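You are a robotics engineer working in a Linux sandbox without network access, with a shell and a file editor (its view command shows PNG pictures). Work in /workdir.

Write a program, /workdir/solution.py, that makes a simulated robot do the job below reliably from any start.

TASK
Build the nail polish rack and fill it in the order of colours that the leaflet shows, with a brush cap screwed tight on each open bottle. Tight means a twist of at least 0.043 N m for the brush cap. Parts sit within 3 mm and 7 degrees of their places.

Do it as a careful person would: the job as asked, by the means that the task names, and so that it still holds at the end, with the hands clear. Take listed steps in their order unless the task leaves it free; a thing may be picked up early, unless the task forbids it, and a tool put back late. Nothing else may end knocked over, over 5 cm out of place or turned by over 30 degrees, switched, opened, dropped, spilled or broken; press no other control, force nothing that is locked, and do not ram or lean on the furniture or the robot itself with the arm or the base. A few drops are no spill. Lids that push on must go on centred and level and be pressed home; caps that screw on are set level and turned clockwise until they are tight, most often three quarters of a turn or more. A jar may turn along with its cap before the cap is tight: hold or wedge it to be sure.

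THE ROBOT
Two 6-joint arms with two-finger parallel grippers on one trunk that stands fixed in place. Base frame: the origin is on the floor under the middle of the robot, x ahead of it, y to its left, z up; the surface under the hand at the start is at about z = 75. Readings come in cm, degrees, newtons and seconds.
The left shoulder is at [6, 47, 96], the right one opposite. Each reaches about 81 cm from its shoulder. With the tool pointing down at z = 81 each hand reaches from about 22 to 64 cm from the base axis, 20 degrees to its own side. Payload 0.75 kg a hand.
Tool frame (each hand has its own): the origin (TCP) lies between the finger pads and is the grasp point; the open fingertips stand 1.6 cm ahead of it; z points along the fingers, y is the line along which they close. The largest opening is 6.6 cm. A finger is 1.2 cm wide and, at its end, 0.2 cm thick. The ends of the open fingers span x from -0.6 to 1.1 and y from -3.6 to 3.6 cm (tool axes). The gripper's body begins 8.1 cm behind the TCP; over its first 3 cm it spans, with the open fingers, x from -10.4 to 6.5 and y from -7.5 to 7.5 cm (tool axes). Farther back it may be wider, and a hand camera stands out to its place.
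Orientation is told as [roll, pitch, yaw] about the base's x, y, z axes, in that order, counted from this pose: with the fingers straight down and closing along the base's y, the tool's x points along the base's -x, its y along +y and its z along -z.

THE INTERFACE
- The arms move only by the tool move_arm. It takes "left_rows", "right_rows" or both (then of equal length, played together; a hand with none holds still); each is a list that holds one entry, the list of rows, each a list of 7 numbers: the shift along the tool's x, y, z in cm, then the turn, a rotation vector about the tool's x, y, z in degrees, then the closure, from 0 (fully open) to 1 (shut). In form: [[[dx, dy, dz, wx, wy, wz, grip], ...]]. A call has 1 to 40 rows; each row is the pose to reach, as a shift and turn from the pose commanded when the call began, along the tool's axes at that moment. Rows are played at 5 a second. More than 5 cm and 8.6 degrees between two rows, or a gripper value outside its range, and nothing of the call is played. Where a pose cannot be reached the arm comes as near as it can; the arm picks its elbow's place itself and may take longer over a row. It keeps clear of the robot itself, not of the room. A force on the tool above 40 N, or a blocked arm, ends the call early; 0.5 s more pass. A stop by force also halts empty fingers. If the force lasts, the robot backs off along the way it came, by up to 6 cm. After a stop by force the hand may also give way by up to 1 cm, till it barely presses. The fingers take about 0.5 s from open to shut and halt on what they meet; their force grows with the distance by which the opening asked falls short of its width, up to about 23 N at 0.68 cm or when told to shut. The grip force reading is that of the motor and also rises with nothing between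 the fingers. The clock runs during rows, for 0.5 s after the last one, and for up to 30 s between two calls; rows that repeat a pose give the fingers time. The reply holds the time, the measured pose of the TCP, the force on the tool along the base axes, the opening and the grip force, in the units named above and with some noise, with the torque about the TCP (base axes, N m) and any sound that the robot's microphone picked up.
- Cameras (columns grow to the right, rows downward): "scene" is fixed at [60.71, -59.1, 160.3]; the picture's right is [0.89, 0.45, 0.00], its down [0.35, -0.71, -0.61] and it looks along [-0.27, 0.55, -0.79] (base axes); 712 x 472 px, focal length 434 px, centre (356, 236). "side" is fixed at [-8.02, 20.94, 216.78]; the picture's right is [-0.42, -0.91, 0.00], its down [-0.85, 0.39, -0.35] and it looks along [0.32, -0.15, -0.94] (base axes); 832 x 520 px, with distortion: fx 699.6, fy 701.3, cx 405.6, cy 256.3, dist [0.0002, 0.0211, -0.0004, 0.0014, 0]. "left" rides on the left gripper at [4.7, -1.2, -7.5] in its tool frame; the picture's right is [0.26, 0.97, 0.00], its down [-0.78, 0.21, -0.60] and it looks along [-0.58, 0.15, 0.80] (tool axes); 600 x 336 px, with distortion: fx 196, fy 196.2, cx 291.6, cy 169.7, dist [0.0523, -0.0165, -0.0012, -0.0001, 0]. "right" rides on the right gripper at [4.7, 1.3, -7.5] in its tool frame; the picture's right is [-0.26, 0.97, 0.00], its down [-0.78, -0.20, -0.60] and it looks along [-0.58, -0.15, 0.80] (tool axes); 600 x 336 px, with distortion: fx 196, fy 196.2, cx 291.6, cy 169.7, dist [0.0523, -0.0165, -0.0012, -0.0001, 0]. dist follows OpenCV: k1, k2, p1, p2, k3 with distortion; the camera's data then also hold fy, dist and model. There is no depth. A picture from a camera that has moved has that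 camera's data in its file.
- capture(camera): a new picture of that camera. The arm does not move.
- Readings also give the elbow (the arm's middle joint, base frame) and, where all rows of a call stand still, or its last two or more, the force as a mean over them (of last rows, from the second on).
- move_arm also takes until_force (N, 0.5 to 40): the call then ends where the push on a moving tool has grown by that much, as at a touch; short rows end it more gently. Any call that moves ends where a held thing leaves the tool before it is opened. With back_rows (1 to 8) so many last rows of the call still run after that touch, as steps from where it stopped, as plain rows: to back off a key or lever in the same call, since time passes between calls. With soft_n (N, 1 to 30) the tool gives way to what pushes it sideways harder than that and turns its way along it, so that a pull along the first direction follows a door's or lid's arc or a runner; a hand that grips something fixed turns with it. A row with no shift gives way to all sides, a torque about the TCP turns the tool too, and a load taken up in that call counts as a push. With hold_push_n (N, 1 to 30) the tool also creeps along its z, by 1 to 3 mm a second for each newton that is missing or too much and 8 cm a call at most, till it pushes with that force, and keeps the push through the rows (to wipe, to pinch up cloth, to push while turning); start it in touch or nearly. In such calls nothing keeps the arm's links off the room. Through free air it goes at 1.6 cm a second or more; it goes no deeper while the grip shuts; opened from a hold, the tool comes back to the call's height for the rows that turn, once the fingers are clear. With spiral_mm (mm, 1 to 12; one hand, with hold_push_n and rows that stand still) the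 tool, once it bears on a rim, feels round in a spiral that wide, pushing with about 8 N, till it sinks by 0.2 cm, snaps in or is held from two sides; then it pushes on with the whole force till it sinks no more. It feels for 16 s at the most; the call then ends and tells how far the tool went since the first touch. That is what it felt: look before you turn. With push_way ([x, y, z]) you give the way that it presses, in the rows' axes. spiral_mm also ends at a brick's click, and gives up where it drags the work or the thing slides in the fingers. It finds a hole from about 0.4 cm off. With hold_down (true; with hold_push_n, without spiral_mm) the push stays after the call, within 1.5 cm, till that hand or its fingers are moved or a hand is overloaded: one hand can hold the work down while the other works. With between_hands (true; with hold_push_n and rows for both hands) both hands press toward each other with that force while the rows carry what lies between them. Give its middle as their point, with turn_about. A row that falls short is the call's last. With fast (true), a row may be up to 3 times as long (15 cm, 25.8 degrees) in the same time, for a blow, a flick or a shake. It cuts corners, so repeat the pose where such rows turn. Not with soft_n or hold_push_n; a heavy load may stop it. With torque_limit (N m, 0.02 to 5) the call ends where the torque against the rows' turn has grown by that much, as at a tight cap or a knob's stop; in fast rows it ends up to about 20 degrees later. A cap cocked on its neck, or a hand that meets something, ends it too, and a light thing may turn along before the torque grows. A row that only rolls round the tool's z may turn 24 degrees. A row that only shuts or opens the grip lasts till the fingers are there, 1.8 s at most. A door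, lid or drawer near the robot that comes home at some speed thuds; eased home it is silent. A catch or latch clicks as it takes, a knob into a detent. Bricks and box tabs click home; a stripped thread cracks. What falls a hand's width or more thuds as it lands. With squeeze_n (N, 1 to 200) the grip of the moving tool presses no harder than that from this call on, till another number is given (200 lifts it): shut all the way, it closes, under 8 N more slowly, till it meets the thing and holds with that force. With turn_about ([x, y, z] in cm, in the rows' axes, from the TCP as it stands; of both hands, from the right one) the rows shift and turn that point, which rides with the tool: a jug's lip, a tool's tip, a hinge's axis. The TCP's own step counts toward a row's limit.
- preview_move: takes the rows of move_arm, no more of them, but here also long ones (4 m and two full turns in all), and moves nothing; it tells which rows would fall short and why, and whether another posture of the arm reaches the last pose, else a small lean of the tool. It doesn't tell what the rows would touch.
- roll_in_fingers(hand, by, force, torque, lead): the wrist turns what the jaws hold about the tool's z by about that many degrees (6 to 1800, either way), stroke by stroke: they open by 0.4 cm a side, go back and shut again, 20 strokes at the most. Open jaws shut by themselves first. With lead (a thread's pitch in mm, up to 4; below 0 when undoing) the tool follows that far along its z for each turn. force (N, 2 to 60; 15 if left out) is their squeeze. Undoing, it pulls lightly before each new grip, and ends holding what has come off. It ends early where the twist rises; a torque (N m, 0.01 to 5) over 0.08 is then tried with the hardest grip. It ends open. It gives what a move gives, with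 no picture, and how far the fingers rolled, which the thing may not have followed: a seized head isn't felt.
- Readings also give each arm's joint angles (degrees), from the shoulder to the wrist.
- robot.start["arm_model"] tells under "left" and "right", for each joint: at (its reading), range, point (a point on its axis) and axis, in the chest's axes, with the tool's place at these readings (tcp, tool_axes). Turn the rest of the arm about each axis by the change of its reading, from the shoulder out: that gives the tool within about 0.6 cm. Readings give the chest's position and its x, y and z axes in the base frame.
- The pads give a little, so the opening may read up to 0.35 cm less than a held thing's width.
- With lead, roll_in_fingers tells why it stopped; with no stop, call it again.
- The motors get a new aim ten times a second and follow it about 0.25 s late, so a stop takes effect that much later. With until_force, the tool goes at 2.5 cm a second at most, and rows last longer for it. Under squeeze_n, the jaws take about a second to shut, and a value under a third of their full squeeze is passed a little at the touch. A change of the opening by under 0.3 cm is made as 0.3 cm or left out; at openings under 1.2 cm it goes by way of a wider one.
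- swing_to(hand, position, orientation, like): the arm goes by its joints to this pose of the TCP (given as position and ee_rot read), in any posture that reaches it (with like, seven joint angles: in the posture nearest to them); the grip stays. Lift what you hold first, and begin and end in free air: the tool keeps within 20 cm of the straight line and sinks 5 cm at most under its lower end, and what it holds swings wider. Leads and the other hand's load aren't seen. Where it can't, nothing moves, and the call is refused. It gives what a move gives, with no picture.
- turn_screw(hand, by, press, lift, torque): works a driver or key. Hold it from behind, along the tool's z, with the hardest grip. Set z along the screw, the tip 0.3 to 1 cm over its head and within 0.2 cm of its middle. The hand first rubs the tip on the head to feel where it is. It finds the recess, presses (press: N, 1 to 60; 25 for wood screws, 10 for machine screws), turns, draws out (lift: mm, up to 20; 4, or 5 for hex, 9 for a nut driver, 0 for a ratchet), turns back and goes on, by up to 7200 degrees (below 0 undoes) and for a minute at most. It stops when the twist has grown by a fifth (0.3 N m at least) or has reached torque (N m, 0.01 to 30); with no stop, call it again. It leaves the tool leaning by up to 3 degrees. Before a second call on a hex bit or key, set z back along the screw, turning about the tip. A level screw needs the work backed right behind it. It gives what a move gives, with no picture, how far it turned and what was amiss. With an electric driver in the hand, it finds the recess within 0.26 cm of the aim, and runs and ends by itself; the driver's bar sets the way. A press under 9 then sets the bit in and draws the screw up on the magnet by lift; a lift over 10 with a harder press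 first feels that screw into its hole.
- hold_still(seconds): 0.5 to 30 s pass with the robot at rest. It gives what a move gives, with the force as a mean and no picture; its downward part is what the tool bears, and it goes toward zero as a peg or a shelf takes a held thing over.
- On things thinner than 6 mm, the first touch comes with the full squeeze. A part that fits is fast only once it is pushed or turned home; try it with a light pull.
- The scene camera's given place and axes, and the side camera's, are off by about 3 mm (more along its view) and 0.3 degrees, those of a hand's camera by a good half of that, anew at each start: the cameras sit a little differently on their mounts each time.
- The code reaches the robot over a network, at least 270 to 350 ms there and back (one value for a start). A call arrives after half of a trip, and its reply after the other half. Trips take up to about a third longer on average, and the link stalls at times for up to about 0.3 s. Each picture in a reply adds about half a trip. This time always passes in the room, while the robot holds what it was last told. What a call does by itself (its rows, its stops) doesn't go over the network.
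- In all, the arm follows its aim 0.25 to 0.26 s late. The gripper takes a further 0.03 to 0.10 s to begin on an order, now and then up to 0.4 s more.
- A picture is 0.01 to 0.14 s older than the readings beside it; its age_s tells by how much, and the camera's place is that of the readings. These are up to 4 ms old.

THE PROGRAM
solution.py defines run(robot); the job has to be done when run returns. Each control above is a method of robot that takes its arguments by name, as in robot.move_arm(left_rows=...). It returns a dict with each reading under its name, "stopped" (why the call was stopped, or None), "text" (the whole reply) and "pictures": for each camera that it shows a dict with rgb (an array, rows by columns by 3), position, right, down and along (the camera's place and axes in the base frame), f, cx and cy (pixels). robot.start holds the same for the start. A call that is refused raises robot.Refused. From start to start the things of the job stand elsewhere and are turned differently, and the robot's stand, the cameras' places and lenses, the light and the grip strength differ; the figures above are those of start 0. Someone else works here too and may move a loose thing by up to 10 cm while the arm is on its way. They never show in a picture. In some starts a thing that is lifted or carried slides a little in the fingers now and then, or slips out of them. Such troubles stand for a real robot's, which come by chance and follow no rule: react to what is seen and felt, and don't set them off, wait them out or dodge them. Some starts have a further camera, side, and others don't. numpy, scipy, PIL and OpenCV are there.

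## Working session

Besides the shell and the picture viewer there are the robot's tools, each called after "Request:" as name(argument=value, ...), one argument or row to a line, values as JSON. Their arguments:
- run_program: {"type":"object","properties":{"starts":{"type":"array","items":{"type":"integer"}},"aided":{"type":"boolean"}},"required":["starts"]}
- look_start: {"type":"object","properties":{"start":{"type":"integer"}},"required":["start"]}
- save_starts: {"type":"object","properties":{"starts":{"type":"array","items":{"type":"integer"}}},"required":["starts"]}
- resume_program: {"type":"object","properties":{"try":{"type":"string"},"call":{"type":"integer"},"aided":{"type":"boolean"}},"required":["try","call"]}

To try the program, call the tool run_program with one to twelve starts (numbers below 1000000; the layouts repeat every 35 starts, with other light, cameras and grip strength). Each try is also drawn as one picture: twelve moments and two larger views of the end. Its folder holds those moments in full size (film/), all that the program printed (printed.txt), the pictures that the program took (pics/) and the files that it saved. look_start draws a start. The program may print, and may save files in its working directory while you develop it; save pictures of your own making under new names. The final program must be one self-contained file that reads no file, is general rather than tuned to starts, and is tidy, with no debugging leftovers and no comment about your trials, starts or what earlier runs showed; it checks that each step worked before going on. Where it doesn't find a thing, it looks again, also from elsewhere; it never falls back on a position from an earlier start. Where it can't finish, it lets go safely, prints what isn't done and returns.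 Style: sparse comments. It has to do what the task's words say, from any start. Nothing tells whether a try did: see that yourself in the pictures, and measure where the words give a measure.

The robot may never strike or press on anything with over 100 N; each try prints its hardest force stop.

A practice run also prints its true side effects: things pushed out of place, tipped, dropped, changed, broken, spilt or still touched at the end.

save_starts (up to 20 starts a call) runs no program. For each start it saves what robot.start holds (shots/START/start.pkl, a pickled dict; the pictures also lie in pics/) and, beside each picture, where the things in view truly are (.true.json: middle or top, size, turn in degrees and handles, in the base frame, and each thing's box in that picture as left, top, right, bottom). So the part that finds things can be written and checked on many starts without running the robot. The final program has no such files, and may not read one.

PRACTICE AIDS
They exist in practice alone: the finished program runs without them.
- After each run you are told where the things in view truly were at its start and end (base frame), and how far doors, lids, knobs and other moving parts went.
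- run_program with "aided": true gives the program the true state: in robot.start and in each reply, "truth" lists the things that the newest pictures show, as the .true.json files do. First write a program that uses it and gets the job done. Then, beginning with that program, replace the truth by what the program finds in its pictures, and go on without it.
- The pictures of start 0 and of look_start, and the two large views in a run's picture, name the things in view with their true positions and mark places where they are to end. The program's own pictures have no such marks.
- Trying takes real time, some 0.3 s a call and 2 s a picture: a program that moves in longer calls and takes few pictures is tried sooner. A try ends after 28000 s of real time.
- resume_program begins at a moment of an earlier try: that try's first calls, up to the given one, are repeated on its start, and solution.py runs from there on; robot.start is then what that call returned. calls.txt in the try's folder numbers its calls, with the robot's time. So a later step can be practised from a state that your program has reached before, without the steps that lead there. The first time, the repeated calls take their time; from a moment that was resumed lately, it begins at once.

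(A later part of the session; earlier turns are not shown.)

Request:
run_program(
  starts=[83,84,85,86,87,88,90,91,92,94,96,114],
)

```text
start 83: the program ran to its end; ended at 2187 s after 1027 calls; force stops 0; side effects: none; picture: runs/054_start83/film.png
truly, at the start (base frame, cm): polish rack base middle [53.2, 6.1, 75.7], turned -109.0 degrees; stepped side middle [41.9, 24.5, 80.1], turned -90.0 degrees; stepped side middle [57.1, 24.5, 80.1], turned -90.0 degrees; pocket tier middle [40.0, 39.5, 76.4], turned -90.0 degrees; pocket tier middle [49.0, 39.5, 76.4], turned -90.0 degrees; pocket tier middle [63.1, 40.9, 76.4], turned -121.0 degrees; polish bottle middle [47.8, -29.8, 79.1], turned -61.0 degrees; polish bottle middle [51.4, -10.8, 79.1], turned 74.0 degrees; polish bottle middle [36.7, -28.8, 79.1], turned 8.0 degrees; polish bottle middle [53.3, -43.1, 76.3], turned -153.0 degrees; polish bottle middle [36.2, -14.4, 78.0], turned 122.0 degrees; polish bottle middle [54.2, -24.4, 79.1], turned -111.0 degrees; polish bottle middle [59.3, -37.0, 78.0], turned -95.0 degrees; polish bottle middle [63.5, -26.4, 78.0], turned 4.0 degrees; polish bottle middle [57.5, -29.6, 78.0], turned -18.0 degrees; brush cap middle [58.2, -10.6, 76.5], turned -139.0 degrees
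truly, at the end (base frame, cm): polish rack base middle [39.0, 3.0, 75.7], turned 1.0 degrees; stepped side middle [47.2, 4.3, 79.9], turned 0.0 degrees; stepped side middle [30.8, 4.2, 79.9], turned 0.0 degrees; pocket tier middle [39.1, 4.2, 81.1], turned 0.0 degrees; pocket tier middle [39.1, -0.5, 78.5], turned 0.0 degrees; pocket tier middle [39.0, 8.9, 83.7], turned 180.0 degrees; polish bottle middle [34.3, -0.6, 81.6], turned 0.0 degrees; polish bottle middle [39.1, -0.5, 81.6], turned 0.0 degrees; polish bottle middle [44.0, -0.5, 81.6], turned 0.0 degrees; polish bottle middle [34.3, 4.1, 84.2], turned 0.0 degrees; polish bottle middle [39.1, 4.2, 83.1], turned -93.0 degrees; polish bottle middle [43.8, 4.1, 84.2], turned 0.0 degrees; polish bottle middle [34.2, 8.9, 85.7], turned 86.0 degrees; polish bottle middle [39.0, 8.9, 85.7], turned 87.0 degrees; polish bottle middle [43.8, 8.9, 85.7], turned -4.0 degrees; brush cap middle [34.2, 8.9, 87.5], turned 176.0 degrees
Trouble: the red bottle is not where it was.
The cap on the teal bottle holds 0.10 N m after 741 degrees.
The cap on the purple bottle holds 0.11 N m after 752 degrees.
The cap on the pink bottle holds 0.11 N m after 814 degrees.
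The cap on the brown bottle holds 0.11 N m after 741 degrees.
DONE []

start 84: the program ran to its end; ended at 2259 s after 1005 calls; force stops 0; side effects: none; picture: runs/054_start84/film.png
truly, at the start (base frame, cm): polish rack base middle [49.8, 2.8, 75.7], turned -102.0 degrees; stepped side middle [37.7, 20.4, 80.1], turned -92.0 degrees; stepped side middle [52.9, 20.0, 80.1], turned -92.0 degrees; pocket tier middle [36.2, 35.5, 76.4], turned -92.0 degrees; pocket tier middle [45.2, 35.2, 76.4], turned -92.0 degrees; pocket tier middle [54.2, 35.0, 76.4], turned -92.0 degrees; polish bottle middle [47.9, -11.7, 76.3], turned 67.0 degrees; polish bottle middle [34.1, -29.8, 79.1], turned 132.0 degrees; polish bottle middle [51.9, -31.7, 79.1], turned -121.0 degrees; polish bottle middle [42.7, -26.6, 79.1], turned -15.0 degrees; polish bottle middle [33.6, -24.7, 78.0], turned -44.0 degrees; polish bottle middle [44.3, -33.5, 79.1], turned 149.0 degrees; polish bottle middle [43.3, -41.0, 78.0], turned 176.0 degrees; polish bottle middle [32.1, -44.7, 77.7], turned 133.0 degrees; polish bottle middle [53.0, -40.5, 78.0], turned -91.0 degrees; brush cap middle [54.9, -12.6, 75.9], turned 153.0 degrees
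truly, at the end (base frame, cm): polish rack base middle [36.0, 2.5, 75.7], turned -12.0 degrees; stepped side middle [44.3, 2.0, 79.9], turned -12.0 degrees; stepped side middle [28.3, 5.4, 79.9], turned -12.0 degrees; pocket tier middle [36.3, 3.7, 81.1], turned -12.0 degrees; pocket tier middle [35.4, -0.9, 78.5], turned 168.0 degrees; pocket tier middle [37.3, 8.3, 83.7], turned -13.0 degrees; polish bottle middle [30.7, 0.0, 81.6], turned -102.0 degrees; polish bottle middle [35.3, -1.0, 81.6], turned -12.0 degrees; polish bottle middle [40.0, -2.0, 81.6], turned -13.0 degrees; polish bottle middle [31.5, 4.7, 84.2], turned 78.0 degrees; polish bottle middle [36.3, 3.7, 83.1], turned 74.0 degrees; polish bottle middle [40.9, 2.6, 84.2], turned 167.0 degrees; polish bottle middle [32.6, 9.3, 85.7], turned 164.0 degrees; polish bottle middle [37.3, 8.3, 85.7], turned -15.0 degrees; polish bottle middle [42.0, 7.2, 85.7], turned -15.0 degrees; brush cap middle [36.3, 3.7, 84.9], turned 49.0 degrees
Trouble: the blue bottle has slid in the fingers.
Trouble: the red bottle is not where it was.
The cap on the teal bottle holds 0.13 N m after 751 degrees.
The cap on the purple bottle holds 0.14 N m after 741 degrees.
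The cap on the pink bottle holds 0.11 N m after 746 degrees.
The cap on the brown bottle holds 0.14 N m after 743 degrees.
DONE []

start 85: the program ran to its end; ended at 2033 s after 948 calls; force stops 0; side effects: none; picture: runs/054_start85/film.png
truly, at the start (base frame, cm): polish rack base middle [44.2, 8.2, 75.7], turned -83.0 degrees; stepped side middle [36.9, 24.5, 80.1], turned -90.0 degrees; stepped side middle [52.1, 24.5, 80.1], turned -90.0 degrees; pocket tier middle [35.0, 39.5, 76.4], turned -90.0 degrees; pocket tier middle [43.6, 35.7, 76.4], turned -96.0 degrees; pocket tier middle [59.9, 39.6, 76.4], turned -177.0 degrees; polish bottle middle [38.3, -27.8, 79.1], turned 104.0 degrees; polish bottle middle [37.4, -11.5, 79.1], turned 35.0 degrees; polish bottle middle [37.0, -22.1, 79.1], turned -146.0 degrees; polish bottle middle [33.8, -31.4, 79.1], turned 12.0 degrees; polish bottle middle [29.7, -9.4, 77.8], turned -138.0 degrees; polish bottle middle [35.5, -37.8, 79.1], turned 176.0 degrees; polish bottle middle [43.3, -33.3, 78.0], turned 44.0 degrees; polish bottle middle [49.9, -33.9, 78.0], turned -76.0 degrees; polish bottle middle [42.9, -16.8, 78.0], turned -16.0 degrees; brush cap middle [60.5, 2.6, 75.9], turned 139.0 degrees
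truly, at the end (base frame, cm): polish rack base middle [35.3, 1.7, 75.7], turned -6.0 degrees; stepped side middle [43.5, 2.0, 79.9], turned -6.0 degrees; stepped side middle [27.2, 3.8, 79.9], turned -6.0 degrees; pocket tier middle [35.4, 2.9, 81.1], turned 174.0 degrees; pocket tier middle [35.8, 7.5, 83.7], turned 174.0 degrees; pocket tier middle [34.9, -1.8, 78.5], turned 174.0 degrees; polish bottle middle [30.1, -1.1, 81.6], turned -6.0 degrees; polish bottle middle [34.8, -1.8, 81.6], turned 174.0 degrees; polish bottle middle [39.7, -2.3, 81.6], turned -6.0 degrees; polish bottle middle [30.7, 3.5, 84.2], turned 84.0 degrees; polish bottle middle [35.4, 2.9, 83.1], turned 170.0 degrees; polish bottle middle [40.2, 2.4, 84.2], turned 173.0 degrees; polish bottle middle [31.1, 8.1, 85.7], turned -9.0 degrees; polish bottle middle [35.8, 7.5, 85.7], turned -100.0 degrees; polish bottle middle [40.7, 7.0, 85.7], turned -98.0 degrees; brush cap middle [40.7, 7.0, 87.5], turned -68.0 degrees
Trouble: the pink bottle is not where it was.
Trouble: the cap is not where it was.
The cap on the teal bottle holds 0.09 N m after 744 degrees.
The cap on the purple bottle holds 0.09 N m after 878 degrees.
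The cap on the pink bottle holds 0.15 N m after 740 degrees.
The cap on the brown bottle holds 0.11 N m after 751 degrees.
DONE []

start 86: the program ran to its end; ended at 2280 s after 1087 calls; force stops 0; side effects: none; picture: runs/054_start86/film.png
truly, at the start (base frame, cm): polish rack base middle [50.0, 2.5, 75.7], turned -88.0 degrees; stepped side middle [42.0, 18.9, 80.1], turned -86.0 degrees; stepped side middle [57.1, 20.0, 80.1], turned -86.0 degrees; pocket tier middle [38.1, 39.9, 76.4], turned -114.0 degrees; pocket tier middle [48.9, 36.3, 76.4], turned 94.0 degrees; pocket tier middle [64.4, 34.7, 76.4], turned -4.0 degrees; polish bottle middle [45.5, -29.1, 79.1], turned -104.0 degrees; polish bottle middle [53.7, -31.9, 79.1], turned 147.0 degrees; polish bottle middle [70.1, -27.3, 76.3], turned -109.0 degrees; polish bottle middle [40.0, -33.3, 79.1], turned -105.0 degrees; polish bottle middle [47.8, -38.0, 78.0], turned 148.0 degrees; polish bottle middle [35.6, -14.9, 79.1], turned -32.0 degrees; polish bottle middle [38.8, -40.8, 78.0], turned 4.0 degrees; polish bottle middle [54.1, -38.0, 78.0], turned 145.0 degrees; polish bottle middle [43.0, -44.6, 77.4], turned 10.0 degrees; brush cap middle [64.4, -10.4, 75.9], turned -39.0 degrees
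truly, at the end (base frame, cm): polish rack base middle [39.2, 0.6, 75.7], turned 0.0 degrees; stepped side middle [47.4, 1.8, 79.9], turned 0.0 degrees; stepped side middle [31.0, 1.7, 79.9], turned 0.0 degrees; pocket tier middle [39.2, 1.8, 81.1], turned -180.0 degrees; pocket tier middle [39.2, -2.9, 78.5], turned -180.0 degrees; pocket tier middle [39.1, 6.5, 83.7], turned 0.0 degrees; polish bottle middle [34.4, -2.9, 81.6], turned -179.0 degrees; polish bottle middle [39.1, -3.0, 81.6], turned -90.0 degrees; polish bottle middle [44.0, -2.9, 81.6], turned 1.0 degrees; polish bottle middle [34.4, 1.8, 84.2], turned 0.0 degrees; polish bottle middle [39.2, 1.8, 83.1], turned 87.0 degrees; polish bottle middle [44.1, 1.7, 84.2], turned -90.0 degrees; polish bottle middle [34.3, 6.5, 85.7], turned -3.0 degrees; polish bottle middle [39.1, 6.5, 85.7], turned 86.0 degrees; polish bottle middle [43.9, 6.5, 85.7], turned -4.0 degrees; brush cap middle [43.9, 6.5, 87.5], turned -92.0 degrees
Trouble: the pink bottle is not where it was.
Trouble: the pink bottle has slipped out of the fingers.
The cap on the teal bottle holds 0.09 N m after 750 degrees.
The cap on the purple bottle holds 0.11 N m after 770 degrees.
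The cap on the pink bottle holds 0.11 N m after 745 degrees.
The cap on the brown bottle holds 0.10 N m after 749 degrees.
DONE []

start 87: the program ran to its end; ended at 3513 s after 1551 calls; force stops 2, the hardest at 40 N; side effects: nail lamp was pushed out of place; picture: runs/054_start87/film.png
truly, at the start (base frame, cm): polish rack base middle [46.1, 4.2, 75.7], turned -95.0 degrees; stepped side middle [36.0, 24.6, 80.1], turned -90.0 degrees; stepped side middle [51.2, 24.7, 80.1], turned -90.0 degrees; pocket tier middle [30.6, 47.4, 76.4], turned 89.0 degrees; pocket tier middle [43.2, 46.8, 76.4], turned -73.0 degrees; pocket tier middle [58.8, 38.2, 76.4], turned 101.0 degrees; polish bottle middle [40.6, -18.1, 79.1], turned 78.0 degrees; polish bottle middle [30.8, -5.3, 76.3], turned -93.0 degrees; polish bottle middle [44.5, -10.9, 79.1], turned -77.0 degrees; polish bottle middle [27.4, -43.5, 76.3], turned -14.0 degrees; polish bottle middle [51.8, -28.7, 78.0], turned -70.0 degrees; polish bottle middle [42.8, -32.6, 79.1], turned 35.0 degrees; polish bottle middle [59.9, -29.6, 77.7], turned -138.0 degrees; polish bottle middle [47.1, -27.1, 78.0], turned -19.0 degrees; polish bottle middle [34.9, -37.1, 78.0], turned -139.0 degrees; brush cap middle [52.6, -12.0, 76.5], turned -164.0 degrees
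truly, at the end (base frame, cm): polish rack base middle [34.6, 8.7, 75.7], turned -97.0 degrees; stepped side middle [34.8, 0.4, 79.9], turned -96.0 degrees; stepped side middle [36.7, 16.7, 79.9], turned -97.0 degrees; pocket tier middle [31.0, 9.0, 78.5], turned 83.0 degrees; pocket tier middle [35.7, 8.6, 81.1], turned -97.0 degrees; pocket tier middle [40.4, 8.0, 83.7], turned 83.0 degrees; polish bottle middle [31.5, 13.8, 81.6], turned -7.0 degrees; polish bottle middle [31.0, 9.1, 81.6], turned 174.0 degrees; polish bottle middle [44.3, -10.6, 79.1], turned -76.0 degrees; polish bottle middle [36.2, 13.3, 84.2], turned -7.0 degrees; polish bottle middle [35.7, 8.6, 83.1], turned 175.0 degrees; polish bottle middle [35.1, 3.9, 84.2], turned -98.0 degrees; polish bottle middle [41.0, 12.9, 85.7], turned -97.0 degrees; polish bottle middle [40.4, 7.9, 85.7], turned 84.0 degrees; polish bottle middle [35.0, -36.8, 78.0], turned -139.0 degrees; brush cap middle [52.6, -12.0, 76.5], turned -79.0 degrees
Trouble: the base is not where it was.
Trouble: the tier has slipped out of the fingers.
Trouble: the tier is not where it was.
Trouble: the purple bottle is not where it was.
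Trouble: the brown bottle is missing.
Trouble: the orange bottle is not where it was.
Trouble: the orange bottle is not between the fingers.
Trouble: the yellow bottle is not where it was.
Trouble: the brown bottle is missing.
FAIL too long

start 88: the program ran to its end; ended at 2264 s after 1080 calls; force stops 0; side effects: none; picture: runs/054_start88/film.png
truly, at the start (base frame, cm): polish rack base middle [42.6, 13.4, 75.7], turned 94.0 degrees; stepped side middle [37.4, 29.2, 80.1], turned -88.0 degrees; stepped side middle [52.6, 29.8, 80.1], turned -88.0 degrees; pocket tier middle [36.3, 51.2, 76.4], turned 82.0 degrees; pocket tier middle [44.0, 44.5, 76.4], turned -88.0 degrees; pocket tier middle [64.9, 36.8, 76.2], turned 2.0 degrees; polish bottle middle [33.5, -14.1, 79.1], turned 169.0 degrees; polish bottle middle [60.5, -23.7, 78.5], turned 65.0 degrees; polish bottle middle [34.2, -21.4, 79.1], turned 53.0 degrees; polish bottle middle [47.4, -9.4, 79.1], turned 171.0 degrees; polish bottle middle [37.4, -2.5, 76.3], turned -23.0 degrees; polish bottle middle [43.3, -17.3, 79.1], turned -18.0 degrees; polish bottle middle [31.0, -31.0, 78.0], turned -150.0 degrees; polish bottle middle [29.9, -1.7, 76.3], turned 5.0 degrees; polish bottle middle [48.1, -26.0, 78.0], turned 66.0 degrees; brush cap middle [50.4, -2.4, 75.9], turned -124.0 degrees
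truly, at the end (base frame, cm): polish rack base middle [33.9, 7.6, 75.7], turned 84.0 degrees; stepped side middle [33.6, 15.9, 79.9], turned 84.0 degrees; stepped side middle [31.9, -0.4, 79.9], turned 84.0 degrees; pocket tier middle [37.4, 7.2, 78.5], turned -96.0 degrees; pocket tier middle [32.7, 7.7, 81.1], turned 84.0 degrees; pocket tier middle [28.1, 8.2, 83.7], turned -96.0 degrees; polish bottle middle [37.0, 2.4, 81.6], turned -6.0 degrees; polish bottle middle [37.3, 7.1, 81.6], turned 84.0 degrees; polish bottle middle [37.9, 11.9, 81.6], turned 175.0 degrees; polish bottle middle [32.2, 3.0, 84.2], turned 83.0 degrees; polish bottle middle [32.7, 7.7, 83.1], turned -100.0 degrees; polish bottle middle [33.3, 12.5, 84.2], turned -9.0 degrees; polish bottle middle [27.6, 3.5, 85.7], turned 81.0 degrees; polish bottle middle [28.1, 8.2, 85.7], turned 170.0 degrees; polish bottle middle [28.6, 13.0, 85.7], turned -10.0 degrees; brush cap middle [28.1, 8.2, 87.5], turned 17.0 degrees
The cap on the teal bottle holds 0.13 N m after 751 degrees.
The cap on the purple bottle holds 0.14 N m after 747 degrees.
The cap on the pink bottle holds 0.16 N m after 746 degrees.
The cap on the brown bottle holds 0.12 N m after 760 degrees.
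DONE []

start 90: the program ran to its end; ended at 2075 s after 992 calls; force stops 0; side effects: none; picture: runs/054_start90/film.png
truly, at the start (base frame, cm): polish rack base middle [43.7, -6.2, 75.7], turned -91.0 degrees; stepped side middle [37.7, 16.4, 80.1], turned -92.0 degrees; stepped side middle [52.9, 15.9, 80.1], turned -92.0 degrees; pocket tier middle [37.7, 35.4, 76.4], turned -94.0 degrees; pocket tier middle [45.3, 31.2, 76.4], turned -92.0 degrees; pocket tier middle [56.4, 31.9, 76.4], turned 109.0 degrees; polish bottle middle [35.7, -23.7, 79.1], turned -52.0 degrees; polish bottle middle [63.8, -41.0, 76.3], turned 146.0 degrees; polish bottle middle [27.1, -53.9, 76.3], turned -33.0 degrees; polish bottle middle [47.1, -29.2, 79.1], turned 148.0 degrees; polish bottle middle [31.8, -36.8, 78.0], turned -150.0 degrees; polish bottle middle [32.9, -42.1, 79.1], turned -144.0 degrees; polish bottle middle [46.4, -48.0, 78.0], turned -164.0 degrees; polish bottle middle [30.2, -30.4, 78.0], turned 178.0 degrees; polish bottle middle [50.9, -39.4, 78.0], turned -4.0 degrees; brush cap middle [59.0, -16.6, 75.9], turned -105.0 degrees
truly, at the end (base frame, cm): polish rack base middle [35.2, 0.2, 75.7], turned -2.0 degrees; stepped side middle [43.5, 1.1, 79.9], turned -2.0 degrees; stepped side middle [27.1, 1.7, 79.9], turned -2.0 degrees; pocket tier middle [35.1, -3.3, 78.5], turned -2.0 degrees; pocket tier middle [35.5, 6.1, 83.7], turned -3.0 degrees; pocket tier middle [35.2, 1.4, 81.1], turned 177.0 degrees; polish bottle middle [30.2, -3.1, 81.6], turned -2.0 degrees; polish bottle middle [35.0, -3.4, 81.6], turned 89.0 degrees; polish bottle middle [39.8, -3.6, 81.6], turned 178.0 degrees; polish bottle middle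 [30.4, 1.6, 84.2], turned -93.0 degrees; polish bottle middle [35.2, 1.4, 83.1], turned 176.0 degrees; polish bottle middle [40.0, 1.2, 84.2], turned 177.0 degrees; polish bottle middle [30.7, 6.3, 85.7], turned 174.0 degrees; polish bottle middle [35.5, 6.1, 85.7], turned 174.0 degrees; polish bottle middle [40.2, 5.9, 85.7], turned -94.0 degrees; brush cap middle [35.5, 6.1, 87.5], turned -52.0 degrees
The cap on the teal bottle holds 0.09 N m after 757 degrees.
The cap on the purple bottle holds 0.08 N m after 776 degrees.
The cap on the pink bottle holds 0.13 N m after 775 degrees.
The cap on the brown bottle holds 0.12 N m after 743 degrees.
DONE []

start 91: the program ran to its end; ended at 1973 s after 925 calls; force stops 0; side effects: none; picture: runs/054_start91/film.png
truly, at the start (base frame, cm): polish rack base middle [37.5, 4.9, 75.7], turned -74.0 degrees; stepped side middle [32.3, 24.2, 80.1], turned -88.0 degrees; stepped side middle [47.5, 24.8, 80.1], turned -88.0 degrees; pocket tier middle [29.2, 43.7, 76.4], turned -74.0 degrees; pocket tier middle [38.9, 39.5, 76.4], turned -88.0 degrees; pocket tier middle [49.1, 36.6, 76.4], turned -97.0 degrees; polish bottle middle [44.7, -20.4, 79.1], turned 13.0 degrees; polish bottle middle [51.3, -23.8, 79.1], turned -112.0 degrees; polish bottle middle [32.1, -37.3, 79.1], turned -2.0 degrees; polish bottle middle [39.9, -7.2, 76.9], turned -90.0 degrees; polish bottle middle [31.8, -23.0, 78.0], turned 94.0 degrees; polish bottle middle [47.2, -28.2, 79.1], turned 4.0 degrees; polish bottle middle [37.0, -25.9, 78.0], turned 130.0 degrees; polish bottle middle [30.7, -10.8, 78.0], turned -45.0 degrees; polish bottle middle [41.9, -35.5, 78.0], turned -88.0 degrees; brush cap middle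 [55.3, -13.4, 75.9], turned -75.0 degrees
truly, at the end (base frame, cm): polish rack base middle [31.8, 4.3, 75.7], turned -102.0 degrees; stepped side middle [34.8, 12.1, 79.9], turned -102.0 degrees; stepped side middle [31.2, -3.9, 79.9], turned -102.0 degrees; pocket tier middle [37.6, 3.1, 83.7], turned 77.0 degrees; pocket tier middle [33.0, 4.1, 81.1], turned -103.0 degrees; pocket tier middle [28.5, 5.1, 78.5], turned 77.0 degrees; polish bottle middle [29.6, 9.8, 81.6], turned -102.0 degrees; polish bottle middle [28.5, 5.0, 81.6], turned 78.0 degrees; polish bottle middle [27.4, 0.5, 81.6], turned 167.0 degrees; polish bottle middle [34.2, 8.8, 84.2], turned 77.0 degrees; polish bottle middle [33.0, 4.1, 83.1], turned -16.0 degrees; polish bottle middle [31.9, -0.6, 84.2], turned -12.0 degrees; polish bottle middle [38.7, 7.8, 85.7], turned 74.0 degrees; polish bottle middle [37.6, 3.1, 85.7], turned -16.0 degrees; polish bottle middle [36.6, -1.6, 85.7], turned -106.0 degrees; brush cap middle [36.6, -1.6, 87.5], turned -164.0 degrees
The cap on the teal bottle holds 0.13 N m after 758 degrees.
The cap on the purple bottle holds 0.13 N m after 742 degrees.
The cap on the pink bottle holds 0.12 N m after 758 degrees.
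The cap on the brown bottle holds 0.19 N m after 747 degrees.
DONE []

start 92: the program ran to its end; ended at 2107 s after 1026 calls; force stops 0; side effects: none; picture: runs/054_start92/film.png
truly, at the start (base frame, cm): polish rack base middle [44.6, -1.2, 75.7], turned -4.0 degrees; stepped side middle [31.9, 19.5, 80.1], turned -90.0 degrees; stepped side middle [47.1, 19.5, 80.1], turned -90.0 degrees; pocket tier middle [28.7, 41.7, 76.4], turned 112.0 degrees; pocket tier middle [39.0, 34.5, 76.4], turned -90.0 degrees; pocket tier middle [58.9, 30.4, 76.2], turned -148.0 degrees; polish bottle middle [41.1, -12.5, 76.3], turned -123.0 degrees; polish bottle middle [28.2, -35.8, 79.1], turned -2.0 degrees; polish bottle middle [31.5, -26.3, 79.1], turned -105.0 degrees; polish bottle middle [59.1, -29.0, 76.3], turned -89.0 degrees; polish bottle middle [45.5, -37.5, 78.0], turned -81.0 degrees; polish bottle middle [35.2, -34.0, 79.1], turned -7.0 degrees; polish bottle middle [32.6, -44.4, 77.8], turned 128.0 degrees; polish bottle middle [25.1, -30.6, 78.0], turned 20.0 degrees; polish bottle middle [37.7, -13.7, 77.6], turned 163.0 degrees; brush cap middle [50.8, -15.8, 76.5], turned 54.0 degrees
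truly, at the end (base frame, cm): polish rack base middle [32.4, -0.3, 75.7], turned -3.0 degrees; stepped side middle [24.2, 1.3, 79.9], turned -3.0 degrees; stepped side middle [40.6, 0.4, 79.9], turned -3.0 degrees; pocket tier middle [32.6, 5.5, 83.7], turned -3.0 degrees; pocket tier middle [32.4, 0.8, 81.1], turned -3.0 degrees; pocket tier middle [32.2, -3.9, 78.5], turned 177.0 degrees; polish bottle middle [27.3, -3.7, 81.6], turned 177.0 degrees; polish bottle middle [32.1, -3.9, 81.6], turned 87.0 degrees; polish bottle middle [37.0, -4.1, 81.6], turned 86.0 degrees; polish bottle middle [27.6, 1.2, 84.2], turned -3.0 degrees; polish bottle middle [32.4, 0.8, 83.1], turned -97.0 degrees; polish bottle middle [37.2, 0.6, 84.2], turned -4.0 degrees; polish bottle middle [27.8, 5.8, 85.7], turned -95.0 degrees; polish bottle middle [32.6, 5.5, 85.7], turned -5.0 degrees; polish bottle middle [37.4, 5.2, 85.7], turned 175.0 degrees; brush cap middle [37.4, 5.2, 87.5], turned 160.0 degrees
The cap on the teal bottle holds 0.14 N m after 741 degrees.
The cap on the purple bottle holds 0.13 N m after 756 degrees.
The cap on the pink bottle holds 0.11 N m after 805 degrees.
The cap on the brown bottle holds 0.13 N m after 750 degrees.
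DONE []

start 94: the program ran to its end; ended at 1903 s after 941 calls; force stops 0; side effects: none; picture: runs/054_start94/film.png
truly, at the start (base frame, cm): polish rack base middle [48.5, 8.7, 75.7], turned -102.0 degrees; stepped side middle [36.1, 25.9, 80.1], turned -90.0 degrees; stepped side middle [51.3, 25.9, 80.1], turned -90.0 degrees; pocket tier middle [32.7, 47.9, 76.4], turned 80.0 degrees; pocket tier middle [43.3, 40.9, 76.4], turned -90.0 degrees; pocket tier middle [56.3, 39.1, 76.4], turned -154.0 degrees; polish bottle middle [44.2, -31.2, 79.1], turned -90.0 degrees; polish bottle middle [46.1, -6.4, 76.3], turned 131.0 degrees; polish bottle middle [38.9, -38.2, 79.1], turned -166.0 degrees; polish bottle middle [46.1, -38.8, 79.1], turned -103.0 degrees; polish bottle middle [44.8, -21.3, 78.0], turned 131.0 degrees; polish bottle middle [49.3, -31.0, 79.1], turned -26.0 degrees; polish bottle middle [30.2, -21.1, 78.0], turned 85.0 degrees; polish bottle middle [39.1, -25.5, 78.0], turned -173.0 degrees; polish bottle middle [33.4, -14.6, 78.0], turned -2.0 degrees; brush cap middle [53.9, -8.1, 75.9], turned -57.0 degrees
truly, at the end (base frame, cm): polish rack base middle [36.5, 2.9, 75.7], turned -12.0 degrees; stepped side middle [44.8, 2.4, 79.9], turned -12.0 degrees; stepped side middle [28.7, 5.7, 79.9], turned -12.0 degrees; pocket tier middle [36.7, 4.1, 81.1], turned 168.0 degrees; pocket tier middle [37.7, 8.7, 83.7], turned -12.0 degrees; pocket tier middle [35.8, -0.5, 78.5], turned -12.0 degrees; polish bottle middle [31.1, 0.5, 81.6], turned 168.0 degrees; polish bottle middle [35.7, -0.5, 81.6], turned -102.0 degrees; polish bottle middle [40.5, -1.5, 81.6], turned 168.0 degrees; polish bottle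 middle [31.9, 5.0, 84.2], turned -12.0 degrees; polish bottle middle [36.7, 4.1, 83.1], turned 75.0 degrees; polish bottle middle [41.3, 3.1, 84.2], turned -102.0 degrees; polish bottle middle [33.1, 9.7, 85.7], turned 165.0 degrees; polish bottle middle [37.8, 8.7, 85.7], turned -15.0 degrees; polish bottle middle [42.4, 7.7, 85.7], turned -15.0 degrees; brush cap middle [37.8, 8.7, 87.5], turned -90.0 degrees
The cap on the teal bottle holds 0.09 N m after 745 degrees.
The cap on the purple bottle holds 0.10 N m after 750 degrees.
The cap on the pink bottle holds 0.12 N m after 740 degrees.
The cap on the brown bottle holds 0.11 N m after 745 degrees.
DONE []

start 96: the program ran to its end; ended at 2001 s after 1012 calls; force stops 0; side effects: none; picture: runs/054_start96/film.png
truly, at the start (base frame, cm): polish rack base middle [47.9, -9.1, 75.7], turned -101.0 degrees; stepped side middle [41.4, 9.7, 80.1], turned -88.0 degrees; stepped side middle [56.6, 10.1, 80.1], turned -88.0 degrees; pocket tier middle [39.1, 24.6, 76.4], turned -88.0 degrees; pocket tier middle [50.3, 25.0, 76.4], turned 83.0 degrees; pocket tier middle [65.6, 26.5, 76.3], turned 51.0 degrees; polish bottle middle [54.9, -35.1, 79.1], turned 1.0 degrees; polish bottle middle [42.2, -21.6, 76.8], turned -98.0 degrees; polish bottle middle [49.9, -35.4, 79.1], turned 94.0 degrees; polish bottle middle [46.6, -52.6, 79.1], turned 29.0 degrees; polish bottle middle [50.6, -40.5, 78.0], turned -168.0 degrees; polish bottle middle [45.4, -21.3, 77.5], turned -143.0 degrees; polish bottle middle [39.3, -44.4, 78.0], turned -171.0 degrees; polish bottle middle [63.2, -40.8, 78.0], turned -100.0 degrees; polish bottle middle [58.2, -49.8, 78.0], turned 109.0 degrees; brush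 cap middle [64.7, -15.1, 75.9], turned -31.0 degrees
truly, at the end (base frame, cm): polish rack base middle [38.4, -11.3, 75.7], turned -93.0 degrees; stepped side middle [39.1, -19.5, 79.9], turned -93.0 degrees; stepped side middle [40.1, -3.1, 79.9], turned -93.0 degrees; pocket tier middle [39.6, -11.3, 81.1], turned -94.0 degrees; pocket tier middle [34.9, -11.0, 78.5], turned 87.0 degrees; pocket tier middle [44.2, -11.6, 83.7], turned -93.0 degrees; polish bottle middle [35.1, -6.3, 81.6], turned -4.0 degrees; polish bottle middle [34.9, -11.1, 81.6], turned 175.0 degrees; polish bottle middle [34.6, -15.8, 81.6], turned 87.0 degrees; polish bottle middle [39.8, -6.6, 84.2], turned -94.0 degrees; polish bottle middle [39.6, -11.3, 83.1], turned 85.0 degrees; polish bottle middle [39.2, -16.1, 84.2], turned 86.0 degrees; polish bottle middle [44.5, -6.9, 85.7], turned 173.0 degrees; polish bottle middle [44.2, -11.6, 85.7], turned -97.0 degrees; polish bottle middle [44.0, -16.5, 85.7], turned 174.0 degrees; brush cap middle [44.0, -16.5, 87.5], turned -81.0 degrees
The cap on the teal bottle holds 0.15 N m after 747 degrees.
The cap on the purple bottle holds 0.09 N m after 752 degrees.
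The cap on the pink bottle holds 0.12 N m after 752 degrees.
The cap on the brown bottle holds 0.11 N m after 743 degrees.
DONE []

start 114: the program ran to its end; ended at 2159 s after 1003 calls; force stops 0; side effects: none; picture: runs/054_start114/film.png
truly, at the start (base frame, cm): polish rack base middle [46.3, 0.5, 75.7], turned -74.0 degrees; stepped side middle [41.4, 21.1, 80.1], turned -90.0 degrees; stepped side middle [56.6, 21.0, 80.1], turned -90.0 degrees; pocket tier middle [37.7, 33.6, 76.4], turned -89.0 degrees; pocket tier middle [50.2, 40.7, 76.4], turned -87.0 degrees; pocket tier middle [68.5, 32.3, 76.2], turned -149.0 degrees; polish bottle middle [41.9, -49.6, 76.3], turned -33.0 degrees; polish bottle middle [46.8, -21.8, 79.1], turned 79.0 degrees; polish bottle middle [40.6, -25.8, 79.1], turned 121.0 degrees; polish bottle middle [63.8, -30.7, 79.1], turned 114.0 degrees; polish bottle middle [50.0, -26.2, 78.0], turned -1.0 degrees; polish bottle middle [49.1, -39.5, 79.1], turned -93.0 degrees; polish bottle middle [39.7, -43.1, 78.0], turned -177.0 degrees; polish bottle middle [51.4, -31.3, 78.0], turned 8.0 degrees; polish bottle middle [40.9, -32.7, 78.0], turned -130.0 degrees; brush cap middle [60.7, -14.8, 76.5], turned -179.0 degrees
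truly, at the end (base frame, cm): polish rack base middle [39.2, 2.5, 75.7], turned 82.0 degrees; stepped side middle [36.8, -5.5, 79.9], turned 82.0 degrees; stepped side middle [39.2, 10.7, 79.9], turned 82.0 degrees; pocket tier middle [42.7, 2.0, 78.5], turned -98.0 degrees; pocket tier middle [37.9, 2.6, 81.1], turned -98.0 degrees; pocket tier middle [33.3, 3.3, 83.7], turned 81.0 degrees; polish bottle middle [42.0, -2.7, 81.6], turned 174.0 degrees; polish bottle middle [42.6, 2.0, 81.6], turned -8.0 degrees; polish bottle middle [43.4, 6.7, 81.6], turned -97.0 degrees; polish bottle middle [37.2, -2.2, 84.2], turned 81.0 degrees; polish bottle middle [37.9, 2.6, 83.1], turned -101.0 degrees; polish bottle middle [38.6, 7.3, 84.2], turned -97.0 degrees; polish bottle middle [32.6, -1.4, 85.7], turned 78.0 degrees; polish bottle middle [33.3, 3.3, 85.7], turned -10.0 degrees; polish bottle middle [34.1, 8.1, 85.7], turned -102.0 degrees; brush cap middle [32.6, -1.4, 87.5], turned -161.0 degrees
Trouble: there is no free way.
The cap on the teal bottle holds 0.11 N m after 742 degrees.
The cap on the purple bottle holds 0.11 N m after 765 degrees.
The cap on the pink bottle holds 0.14 N m after 750 degrees.
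The cap on the brown bottle holds 0.07 N m after 743 degrees.
DONE []
```

```bash
cd /workdir; cp -r parts parts_054; ./lg 054_start87 '^(find|TROUBLE|LEG|END|==|site|dragged|leaflet|missed|rough|inspected)|stopped|RESHAPE' | cut -c1-220 | head -150
```

```text
find tier True [43.22 46.7 76.43] .14
find tier True [58.86 38.18 76.45] 8.41
find tier True [30.71 47.29 76.4 ] .17
find side True [51.37 24.67 80.08] .32
find side True [36.18 24.54 80.08] .27
leaflet [.31 .52 .26 .29 .61 .33 .55 .89 .4 ] ['purple', 'pink', 'brown', 'green', 'teal', 'blue', 'red', 'orange', 'yellow']
find red bottle True [40.73 -18.28 75.32] .25
find orange bottle True [30.64 -8.85 76.33] 90.50
find yellow bottle True [46.29 -10.92 77.34] 96.69
find green bottle True [28.33 -40.21 76.16] 89.82
find teal bottle True [51.9 -28.81 75.65] .46
find blue bottle True [42.93 -32.67 75.51] .42
find purple bottle True [58.7 -28.59 76.4 ] 75.52
find pink bottle True [47.24 -27.13 75.64] .15
find brown bottle False [. . -100.] .00
find brown bottle False [. . -100.] .00
find brown bottle False [. . -100.] .00
find brown bottle False [. . -100.] .00
find brown bottle False [. . -100.] .00
find brown bottle False [. . -100.] .00
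find cap False [. . -100.] .00
find cap False [. . -100.] .00
find cap False [. . -100.] .00
find cap True [30.96 -5.28 76.22] 90.57
find cap False [. . -100.] .00
find cap False [. . -100.] .00
find cap False [. . -100.] .00
find cap False [. . -100.] .00
find cap False [. . -100.] .00
find cap False [. . -100.] .00
find cap False [. . -100.] .00
find cap False [. . -100.] .00
find cap False [. . -100.] .00
find cap False [. . -100.] .00
find cap False [. . -100.] .00
find cap False [. . -100.] .00
find cap False [. . -100.] .00
find cap False [. . -100.] .00
find cap False [. . -100.] .00
find cap False [. . -100.] .00
find cap False [. . -100.] .00
find cap False [. . -100.] .00
find cap False [. . -100.] .00
find cap False [. . -100.] .00
find cap False [. . -100.] .00
find cap False [. . -100.] .00
find cap False [. . -100.] .00
find cap False [. . -100.] .00
== ck 500 surveyed t=1089 cpu=83
site 312.11 6.11 (array([34.19, 8.62]), .0, 'right', ['cap'])
LEG cap right .46 2.96 False w 1.70 tilts .56 .00 [.52 3.5 .22 2.4 ] [31.06 -3.58 76.2 ] 90.56
END cap [.34 .13 -.36] 1.90 
== ck 526 carried cap t=1145 cpu=86
site 312.21 5.31 (array([34.19, 8.62]), .0, 'right', [])
dragged [.46 .03 .01] -1.70
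== ck 546 dragged t=1187 cpu=87
site 3.99 3.99 None
LEG side left .00 .00 True w .60 tilts .21 .00 [.6 2.4 .6 1.8] [36.18 24.56 76.22] .21
END side [-.01 -.07 -.03] .97 
== ck 577 carried side t=1249 cpu=88
LEG side left .00 .00 True w .60 tilts .12 .01 [.6 2.4 .6 1.8] [51.38 24.68 76.19] .12
TROUBLE the base is not where it was 602
== ck 602 trouble t=1301 cpu=89
find cap False [. . -100.] .00
find cap True [53.31 -12.36 76.38] 91.10
LEG side left .00 .00 True w .60 tilts .16 .02 [.6 2.4 .6 1.8] [36.07 24.67 76.19] .16
END side [.07 -.04 -.03] .51 
== ck 673 carried side t=1454 cpu=94
LEG tier left .00 .00 True w 4.20 tilts .16 .03 [.48 6. .6 5.4 ] [30.69 47.33 76.51] .16
 #687 stopped: stopped in row 5 (left hand): the held thing left the tool; the commanded pose is now the measured one
TROUBLE the tier has slipped out of the fingers 688
== ck 688 trouble t=1486 cpu=94
find tier True [31.62 46.93 76.53] .19
LEG tier left .00 .00 True w 4.20 tilts .19 .03 [.49 6. .6 5.4 ] [31.62 46.93 76.53] .19
END tier [.13 -.16 .07] 1.97 
== ck 730 carried tier t=1565 cpu=97
LEG tier left .00 .00 True w 4.20 tilts .23 .03 [.46 6. .6 5.4 ] [43.28 46.73 76.51] .23
END tier [.03 -.02 .05] 1.50 
== ck 760 carried tier t=1629 cpu=98
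LEG tier left .31 .31 True w 4.20 tilts 10.15 7.50 [.53 6. .6 5.4 ] [58.87 38.16 76.47] 8.59
TROUBLE the tier is not where it was 764
== ck 764 trouble t=1645 cpu=98
find tier True [65. 40.13 75.88] .37
LEG tier left 1.63 1.63 True w 4.20 tilts 14.94 15.00 [.31 5.4 .6 5.4 ] [65. 40.13 75.88] .37
END tier [.13 -. .02] .25 
== ck 808 carried tier t=1734 cpu=102
LEG purple bottle right 5.45 5.45 True w 1.20 tilts 20.03 60.11 [.6 3. .6 2.4] [59.85 -29.89 76.91] 75.34
TROUBLE the purple bottle is not where it was 812
== ck 812 trouble t=1748 cpu=102
find purple bottle True [59.47 -29.78 75.38] 13.34
LEG purple bottle right 2.00 2.00 True w 2.70 tilts 34.62 45.02 [.6 4.5 .39 3.9 ] [59.88 -29.76 77.11] 13.34
END purple bottle [.03 -.08 .04] 1.90 
== ck 849 carried purple bottle t=1825 cpu=105
LEG pink bottle right .95 .95 True w 2.70 tilts 29.93 30.01 [.6 4.5 .41 3.9 ] [47.27 -27.12 77.46] .12
END pink bottle [-.02 -.09 .05] .98 
== ck 874 carried pink bottle t=1876 cpu=106
TROUBLE the brown bottle is missing 874
== ck 874 trouble t=1876 cpu=106
find brown bottle False [. . -100.] .00
find brown bottle False [. . -100.] .00
find brown bottle False [. . -100.] .00
find brown bottle False [. . -100.] .00
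find brown bottle False [. . -100.] .00
TROUBLE the brown bottle is missing 956
== ck 956 trouble t=2078 cpu=117
find brown bottle False [. . -100.] .00
find brown bottle False [. . -100.] .00
find brown bottle False [. . -100.] .00
find brown bottle False [. . -100.] .00
find brown bottle False [. . -100.] .00
TROUBLE the brown bottle is missing 1037
== ck 1037 trouble t=2276 cpu=127
find brown bottle False [. . -100.] .00
find brown bottle False [. . -100.] .00
find brown bottle False [. . -100.] .00
find brown bottle False [. . -100.] .00
find brown bottle False [. . -100.] .00
LEG teal bottle right 3.32 3.32 True w 1.20 tilts 29.61 29.35 [.6 3. .6 2.4] [51.92 -28.79 77.47] .47
END teal bottle [-.08 -.01 -.2 ] 2.34 
== ck 1146 carried teal bottle t=2534 cpu=142
LEG green bottle right 1.62 6.79 False w 2.70 tilts 29.81 60.00 [.3 4.5 .5 3.9] [27.91 -41.95 76.2 ] 89.81
END green bottle [-.09 -.29 -.09] .31 
== ck 1169 carried green bottle t=2583 cpu=145
LEG green bottle right 2.62 2.62 True w 1.70 tilts 29.76 29.88 [.6 3.5 .6 2.9] [31.6 -25.68 77.29] .26
END green bottle [-.02 -.05 -.11] 1.46 
== ck 1217 carried green bottle t=2683 cpu=149
LEG blue bottle right .49 .49 True w 2.70 tilts 14.58 14.32 [.6 4.5 .41 3.9 ] [42.95 -32.65 77.33] .44
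END blue bottle [-.07 . -.09] .60 
== ck 1259 carried blue bottle t=2767 cpu=151
LEG orange bottle left .32 8.92 False w 2.70 tilts 8.10 7.50 [.41 4.5 .48 3.9 ] [30.76 -7.07 76.32] 90.57
TROUBLE the orange bottle is not where it was 1263
== ck 1263 trouble t=2785 cpu=155
find orange bottle False [. . -100.] .00
find orange bottle False [. . -100.] .00
find orange bottle False [. . -100.] .00
find orange bottle True [43.33 -34.72 77.26] 97.60
LEG orange bottle right 2.54 6.17 False w 2.70 tilts 45.10 52.50 [.24 4.5 .27 3.9 ] [45.07 -34.98 77.02] 97.60
missed [-.37 .02 1.23 -.05 1.44 -3.31] 2.70 4.39
TROUBLE the orange bottle is not between the fingers 1339
== ck 1339 trouble t=2976 cpu=165
 #1342 stopped: stopped in row 25 (right hand): the force on the tool passed its limit at 40 N (the readings are from after the stop); the commanded p
 RESHAPE orange bottle True [.65 .62]
 RESHAPE orange bottle True [.61 .6 ]
LEG orange bottle right 3.32 7.13 False w 2.70 tilts 42.59 52.50 [.43 4.5 .33 3.9 ] [45.13 -34.56 77.2 ] 95.03
missed [-.18 .09 1.11 -.28 1.71 -2. ] 2.70 4.45
TROUBLE the orange bottle is not between the fingers 1354
== ck 1354 trouble t=3014 cpu=170
 #1357 stopped: stopped in row 24 (right hand): the force on the tool passed its limit at 40 N (the readings are from after the stop); the commanded p
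 RESHAPE orange bottle True [.6 .71]
LEG orange bottle right 3.58 7.26 False w 1.70 tilts 33.81 60.00 [.33 3.5 .45 2.9 ] [45.05 -34.56 77.22] 93.79
```

View /workdir/runs/054_start87/film.png

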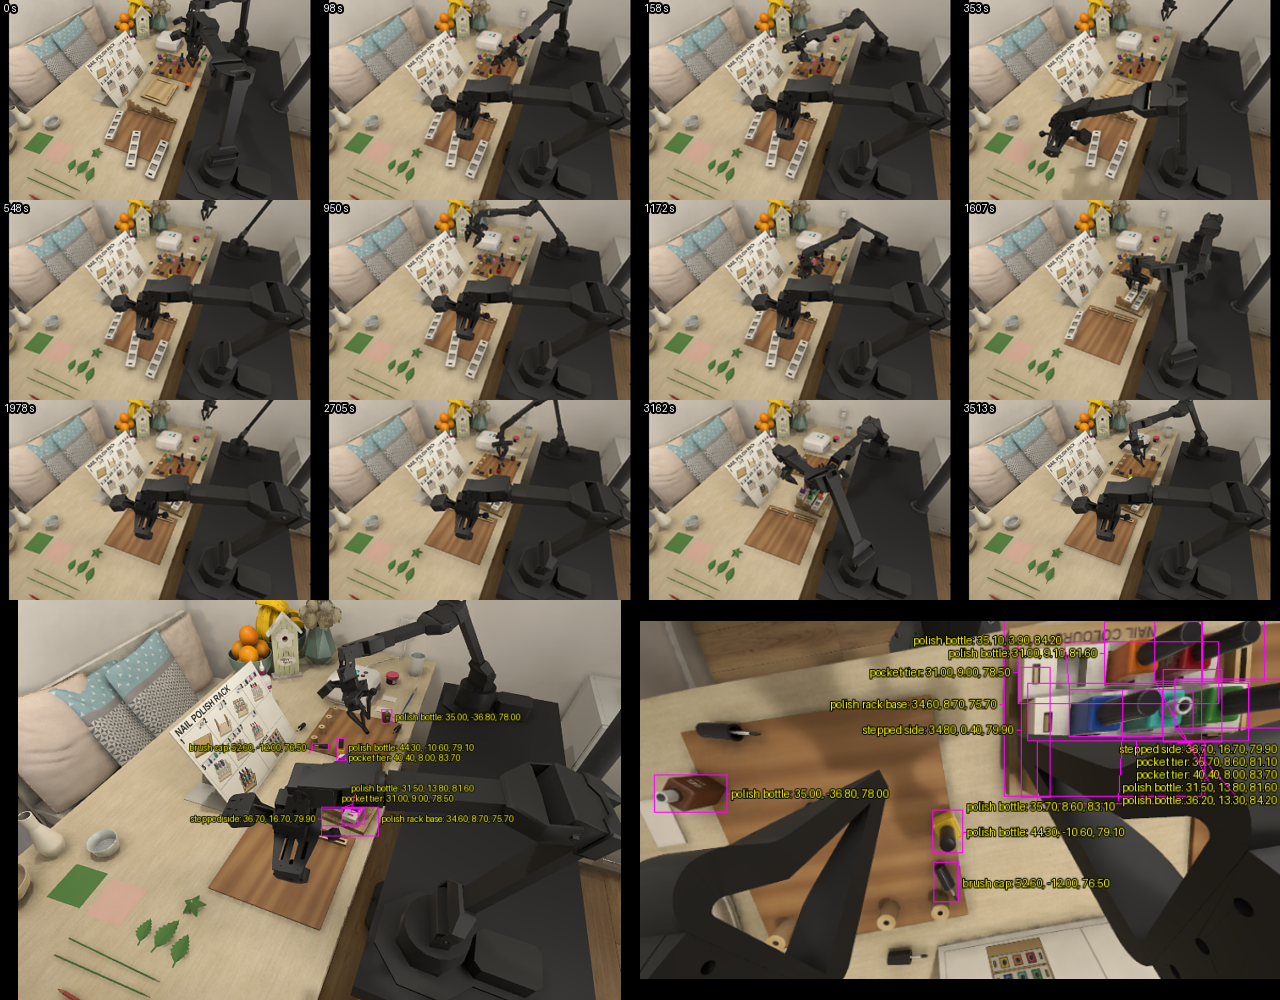

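```bash
cd /workdir; ls runs/054_start87/pics | head -80 | tr '\n' ' '; cat v/r2.py; cat v/sh.py; cat py; ./lg 054_start87 | sed -n 1,140p | cut -c1-160 | grep -v '^ *\(base\|tray\|tier\|side\) '
```

```text
000_left.json 000_left.png 000_right.json 000_right.png 000_scene.json 000_scene.png 000_side.json 000_side.png 004_scene.json 004_scene.png 005_side.json 005_side.png 008_left.json 008_left.png 010_left.json 010_left.png 013_left.json 013_left.png 017_left.json 017_left.png 020_left.json 020_left.png 021_left.json 021_left.png 023_left.json 023_left.png 026_left.json 026_left.png 028_left.json 028_left.png 031_left.json 031_left.png 035_left.json 035_left.png 039_right.json 039_right.png 042_right.json 042_right.png 044_right.json 044_right.png 048_right.json 048_right.png 051_right.json 051_right.png 052_right.json 052_right.png 055_right.json 055_right.png 057_right.json 057_right.png 060_right.json 060_right.png 062_right.json 062_right.png 065_right.json 065_right.png 067_right.json 067_right.png 070_right.json 070_right.png 072_right.json 072_right.png 075_right.json 075_right.png 077_right.json 077_right.png 079_right.json 079_right.png 082_right.json 082_right.png 086_right.json 086_right.png 088_right.json 088_right.png 089_right.json 089_right.png 092_right.json 092_right.png 094_right.json 094_right.png from lib import *
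# re-find all bottles and caps from the survey views
for r in sys.argv[1:]:
  for d in sorted(glob.glob('/workdir/runs/%s*'%r)):
    J=undump(sorted(glob.glob(d+'/ck_*'))[0],None); W=J.world
    if not J.order: continue
    W.known.__dict__.setdefault('spare',[])
    views=W.views[1]; heap=W.middle+HEAP
    old={t:(t.middle.copy(),t.shape) for t in W.all('bottle')+W.all('cap')}
    for t in old: t.put(NOWHERE,ROUGHLY); t.identified=t.kind=='cap'; t.mirages=[]
    out=[]
    for t in old:
        ok=find(W,t,views,heap,32)
        e=norm(t.middle-old[t][0]) if t.kind=='bottle' else min(norm(t.middle-old[c][0]) for c in W.all('cap'))
        if not ok or e>.7 or t.shape is not old[t][1] and (t.shape.solids.shape!=old[t][1].solids.shape or np.abs(t.shape.solids-old[t][1].solids).max()>.01): out.append((str(t),ok,np.round(t.middle,1),np.round(old[t][0],1)))
    print(os.path.basename(d),out,flush=True)
# ./py v/sh.py RUN from to [cols scale [x0 x1 y0 y1]]
from lib import *
S=shots_of(sys.argv[1]); a,b=int(sys.argv[2]),int(sys.argv[3]); cols=int(sys.argv[4]) if len(sys.argv)>4 else 3; k=float(sys.argv[5]) if len(sys.argv)>5 else .8
box=[int(x) for x in sys.argv[6:10]]
ims=[]
for n in sorted(S):
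    if a<=n<=b:
        im=cv2.imread(S[n]); im=im[box[2]:box[3],box[0]:box[1]] if box else im
        im=np.uint8(255*(im/255.)**.7); im=cv2.resize(im,None,fx=k,fy=k,interpolation=cv2.INTER_AREA if k<1 else cv2.INTER_CUBIC); cv2.putText(im,'%d %s'%(n,os.path.basename(S[n]).split('_')[1][0]),(3,14),0,.5,(0,255,255),1); ims.append(im)
sheet(ims,cols); print(len(ims))
#!/bin/bash
cd /workdir; PYTHONPATH=/workdir:$PYTHONPATH python3 "$@"
 settle tray [.67 .57 .67]
 settle tray [.92 .56 .49]
 settle base [.91 .7 .71 .91]
 settle tier [.97]
find tier True [43.22 46.7 76.43] .14
 settle tier [.93]
find tier True [58.86 38.18 76.45] 8.41
 settle tier [.98]
find tier True [30.71 47.29 76.4 ] .17
 settle side [.7 .31 .72 .32 .48 .48 .18 .21]
find side True [51.37 24.67 80.08] .32
 settle side [.71 .31 .48 .47 .18 .2 ]
find side True [36.18 24.54 80.08] .27
 settle leaflet [.7]
 settle leaflet [.7]
leaflet [.31 .52 .26 .29 .61 .33 .55 .89 .4 ] ['purple', 'pink', 'brown', 'green', 'teal', 'blue', 'red', 'orange', 'yellow']
 pinned red bottle .61 .55 .57
 pinned red bottle .61 .41 .35
 plain .38 .55
 pinned red bottle .61 .40 .40
 pinned red bottle .61 .54 .75
 red bottle b5.9 n413 s0.78 x16 
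find red bottle True [40.73 -18.28 75.32] .25
 pinned orange bottle .24 .21 .80
 pinned orange bottle .24 .12 .34
 pinned orange bottle .16 .17 .44
 pinned orange bottle .16 .12 .79
 pinned orange bottle .16 .12 .71
 plain .52 .93
 pinned orange bottle .08 .11 .78
 pinned orange bottle .08 .11 .55
 pinned orange bottle .09 .10 .63
 orange bottle b4.3 n300 s0.79 x3 
find orange bottle True [30.64 -8.85 76.33] 90.50
 pinned yellow bottle .51 .45 .47
 pinned yellow bottle .51 .36 .52
 pinned yellow bottle .51 .35 .50
 pinned yellow bottle .51 .31 .38
 pinned yellow bottle .58 .54 .47
 pinned yellow bottle .58 .34 .51
 pinned yellow bottle .58 .37 .47
```

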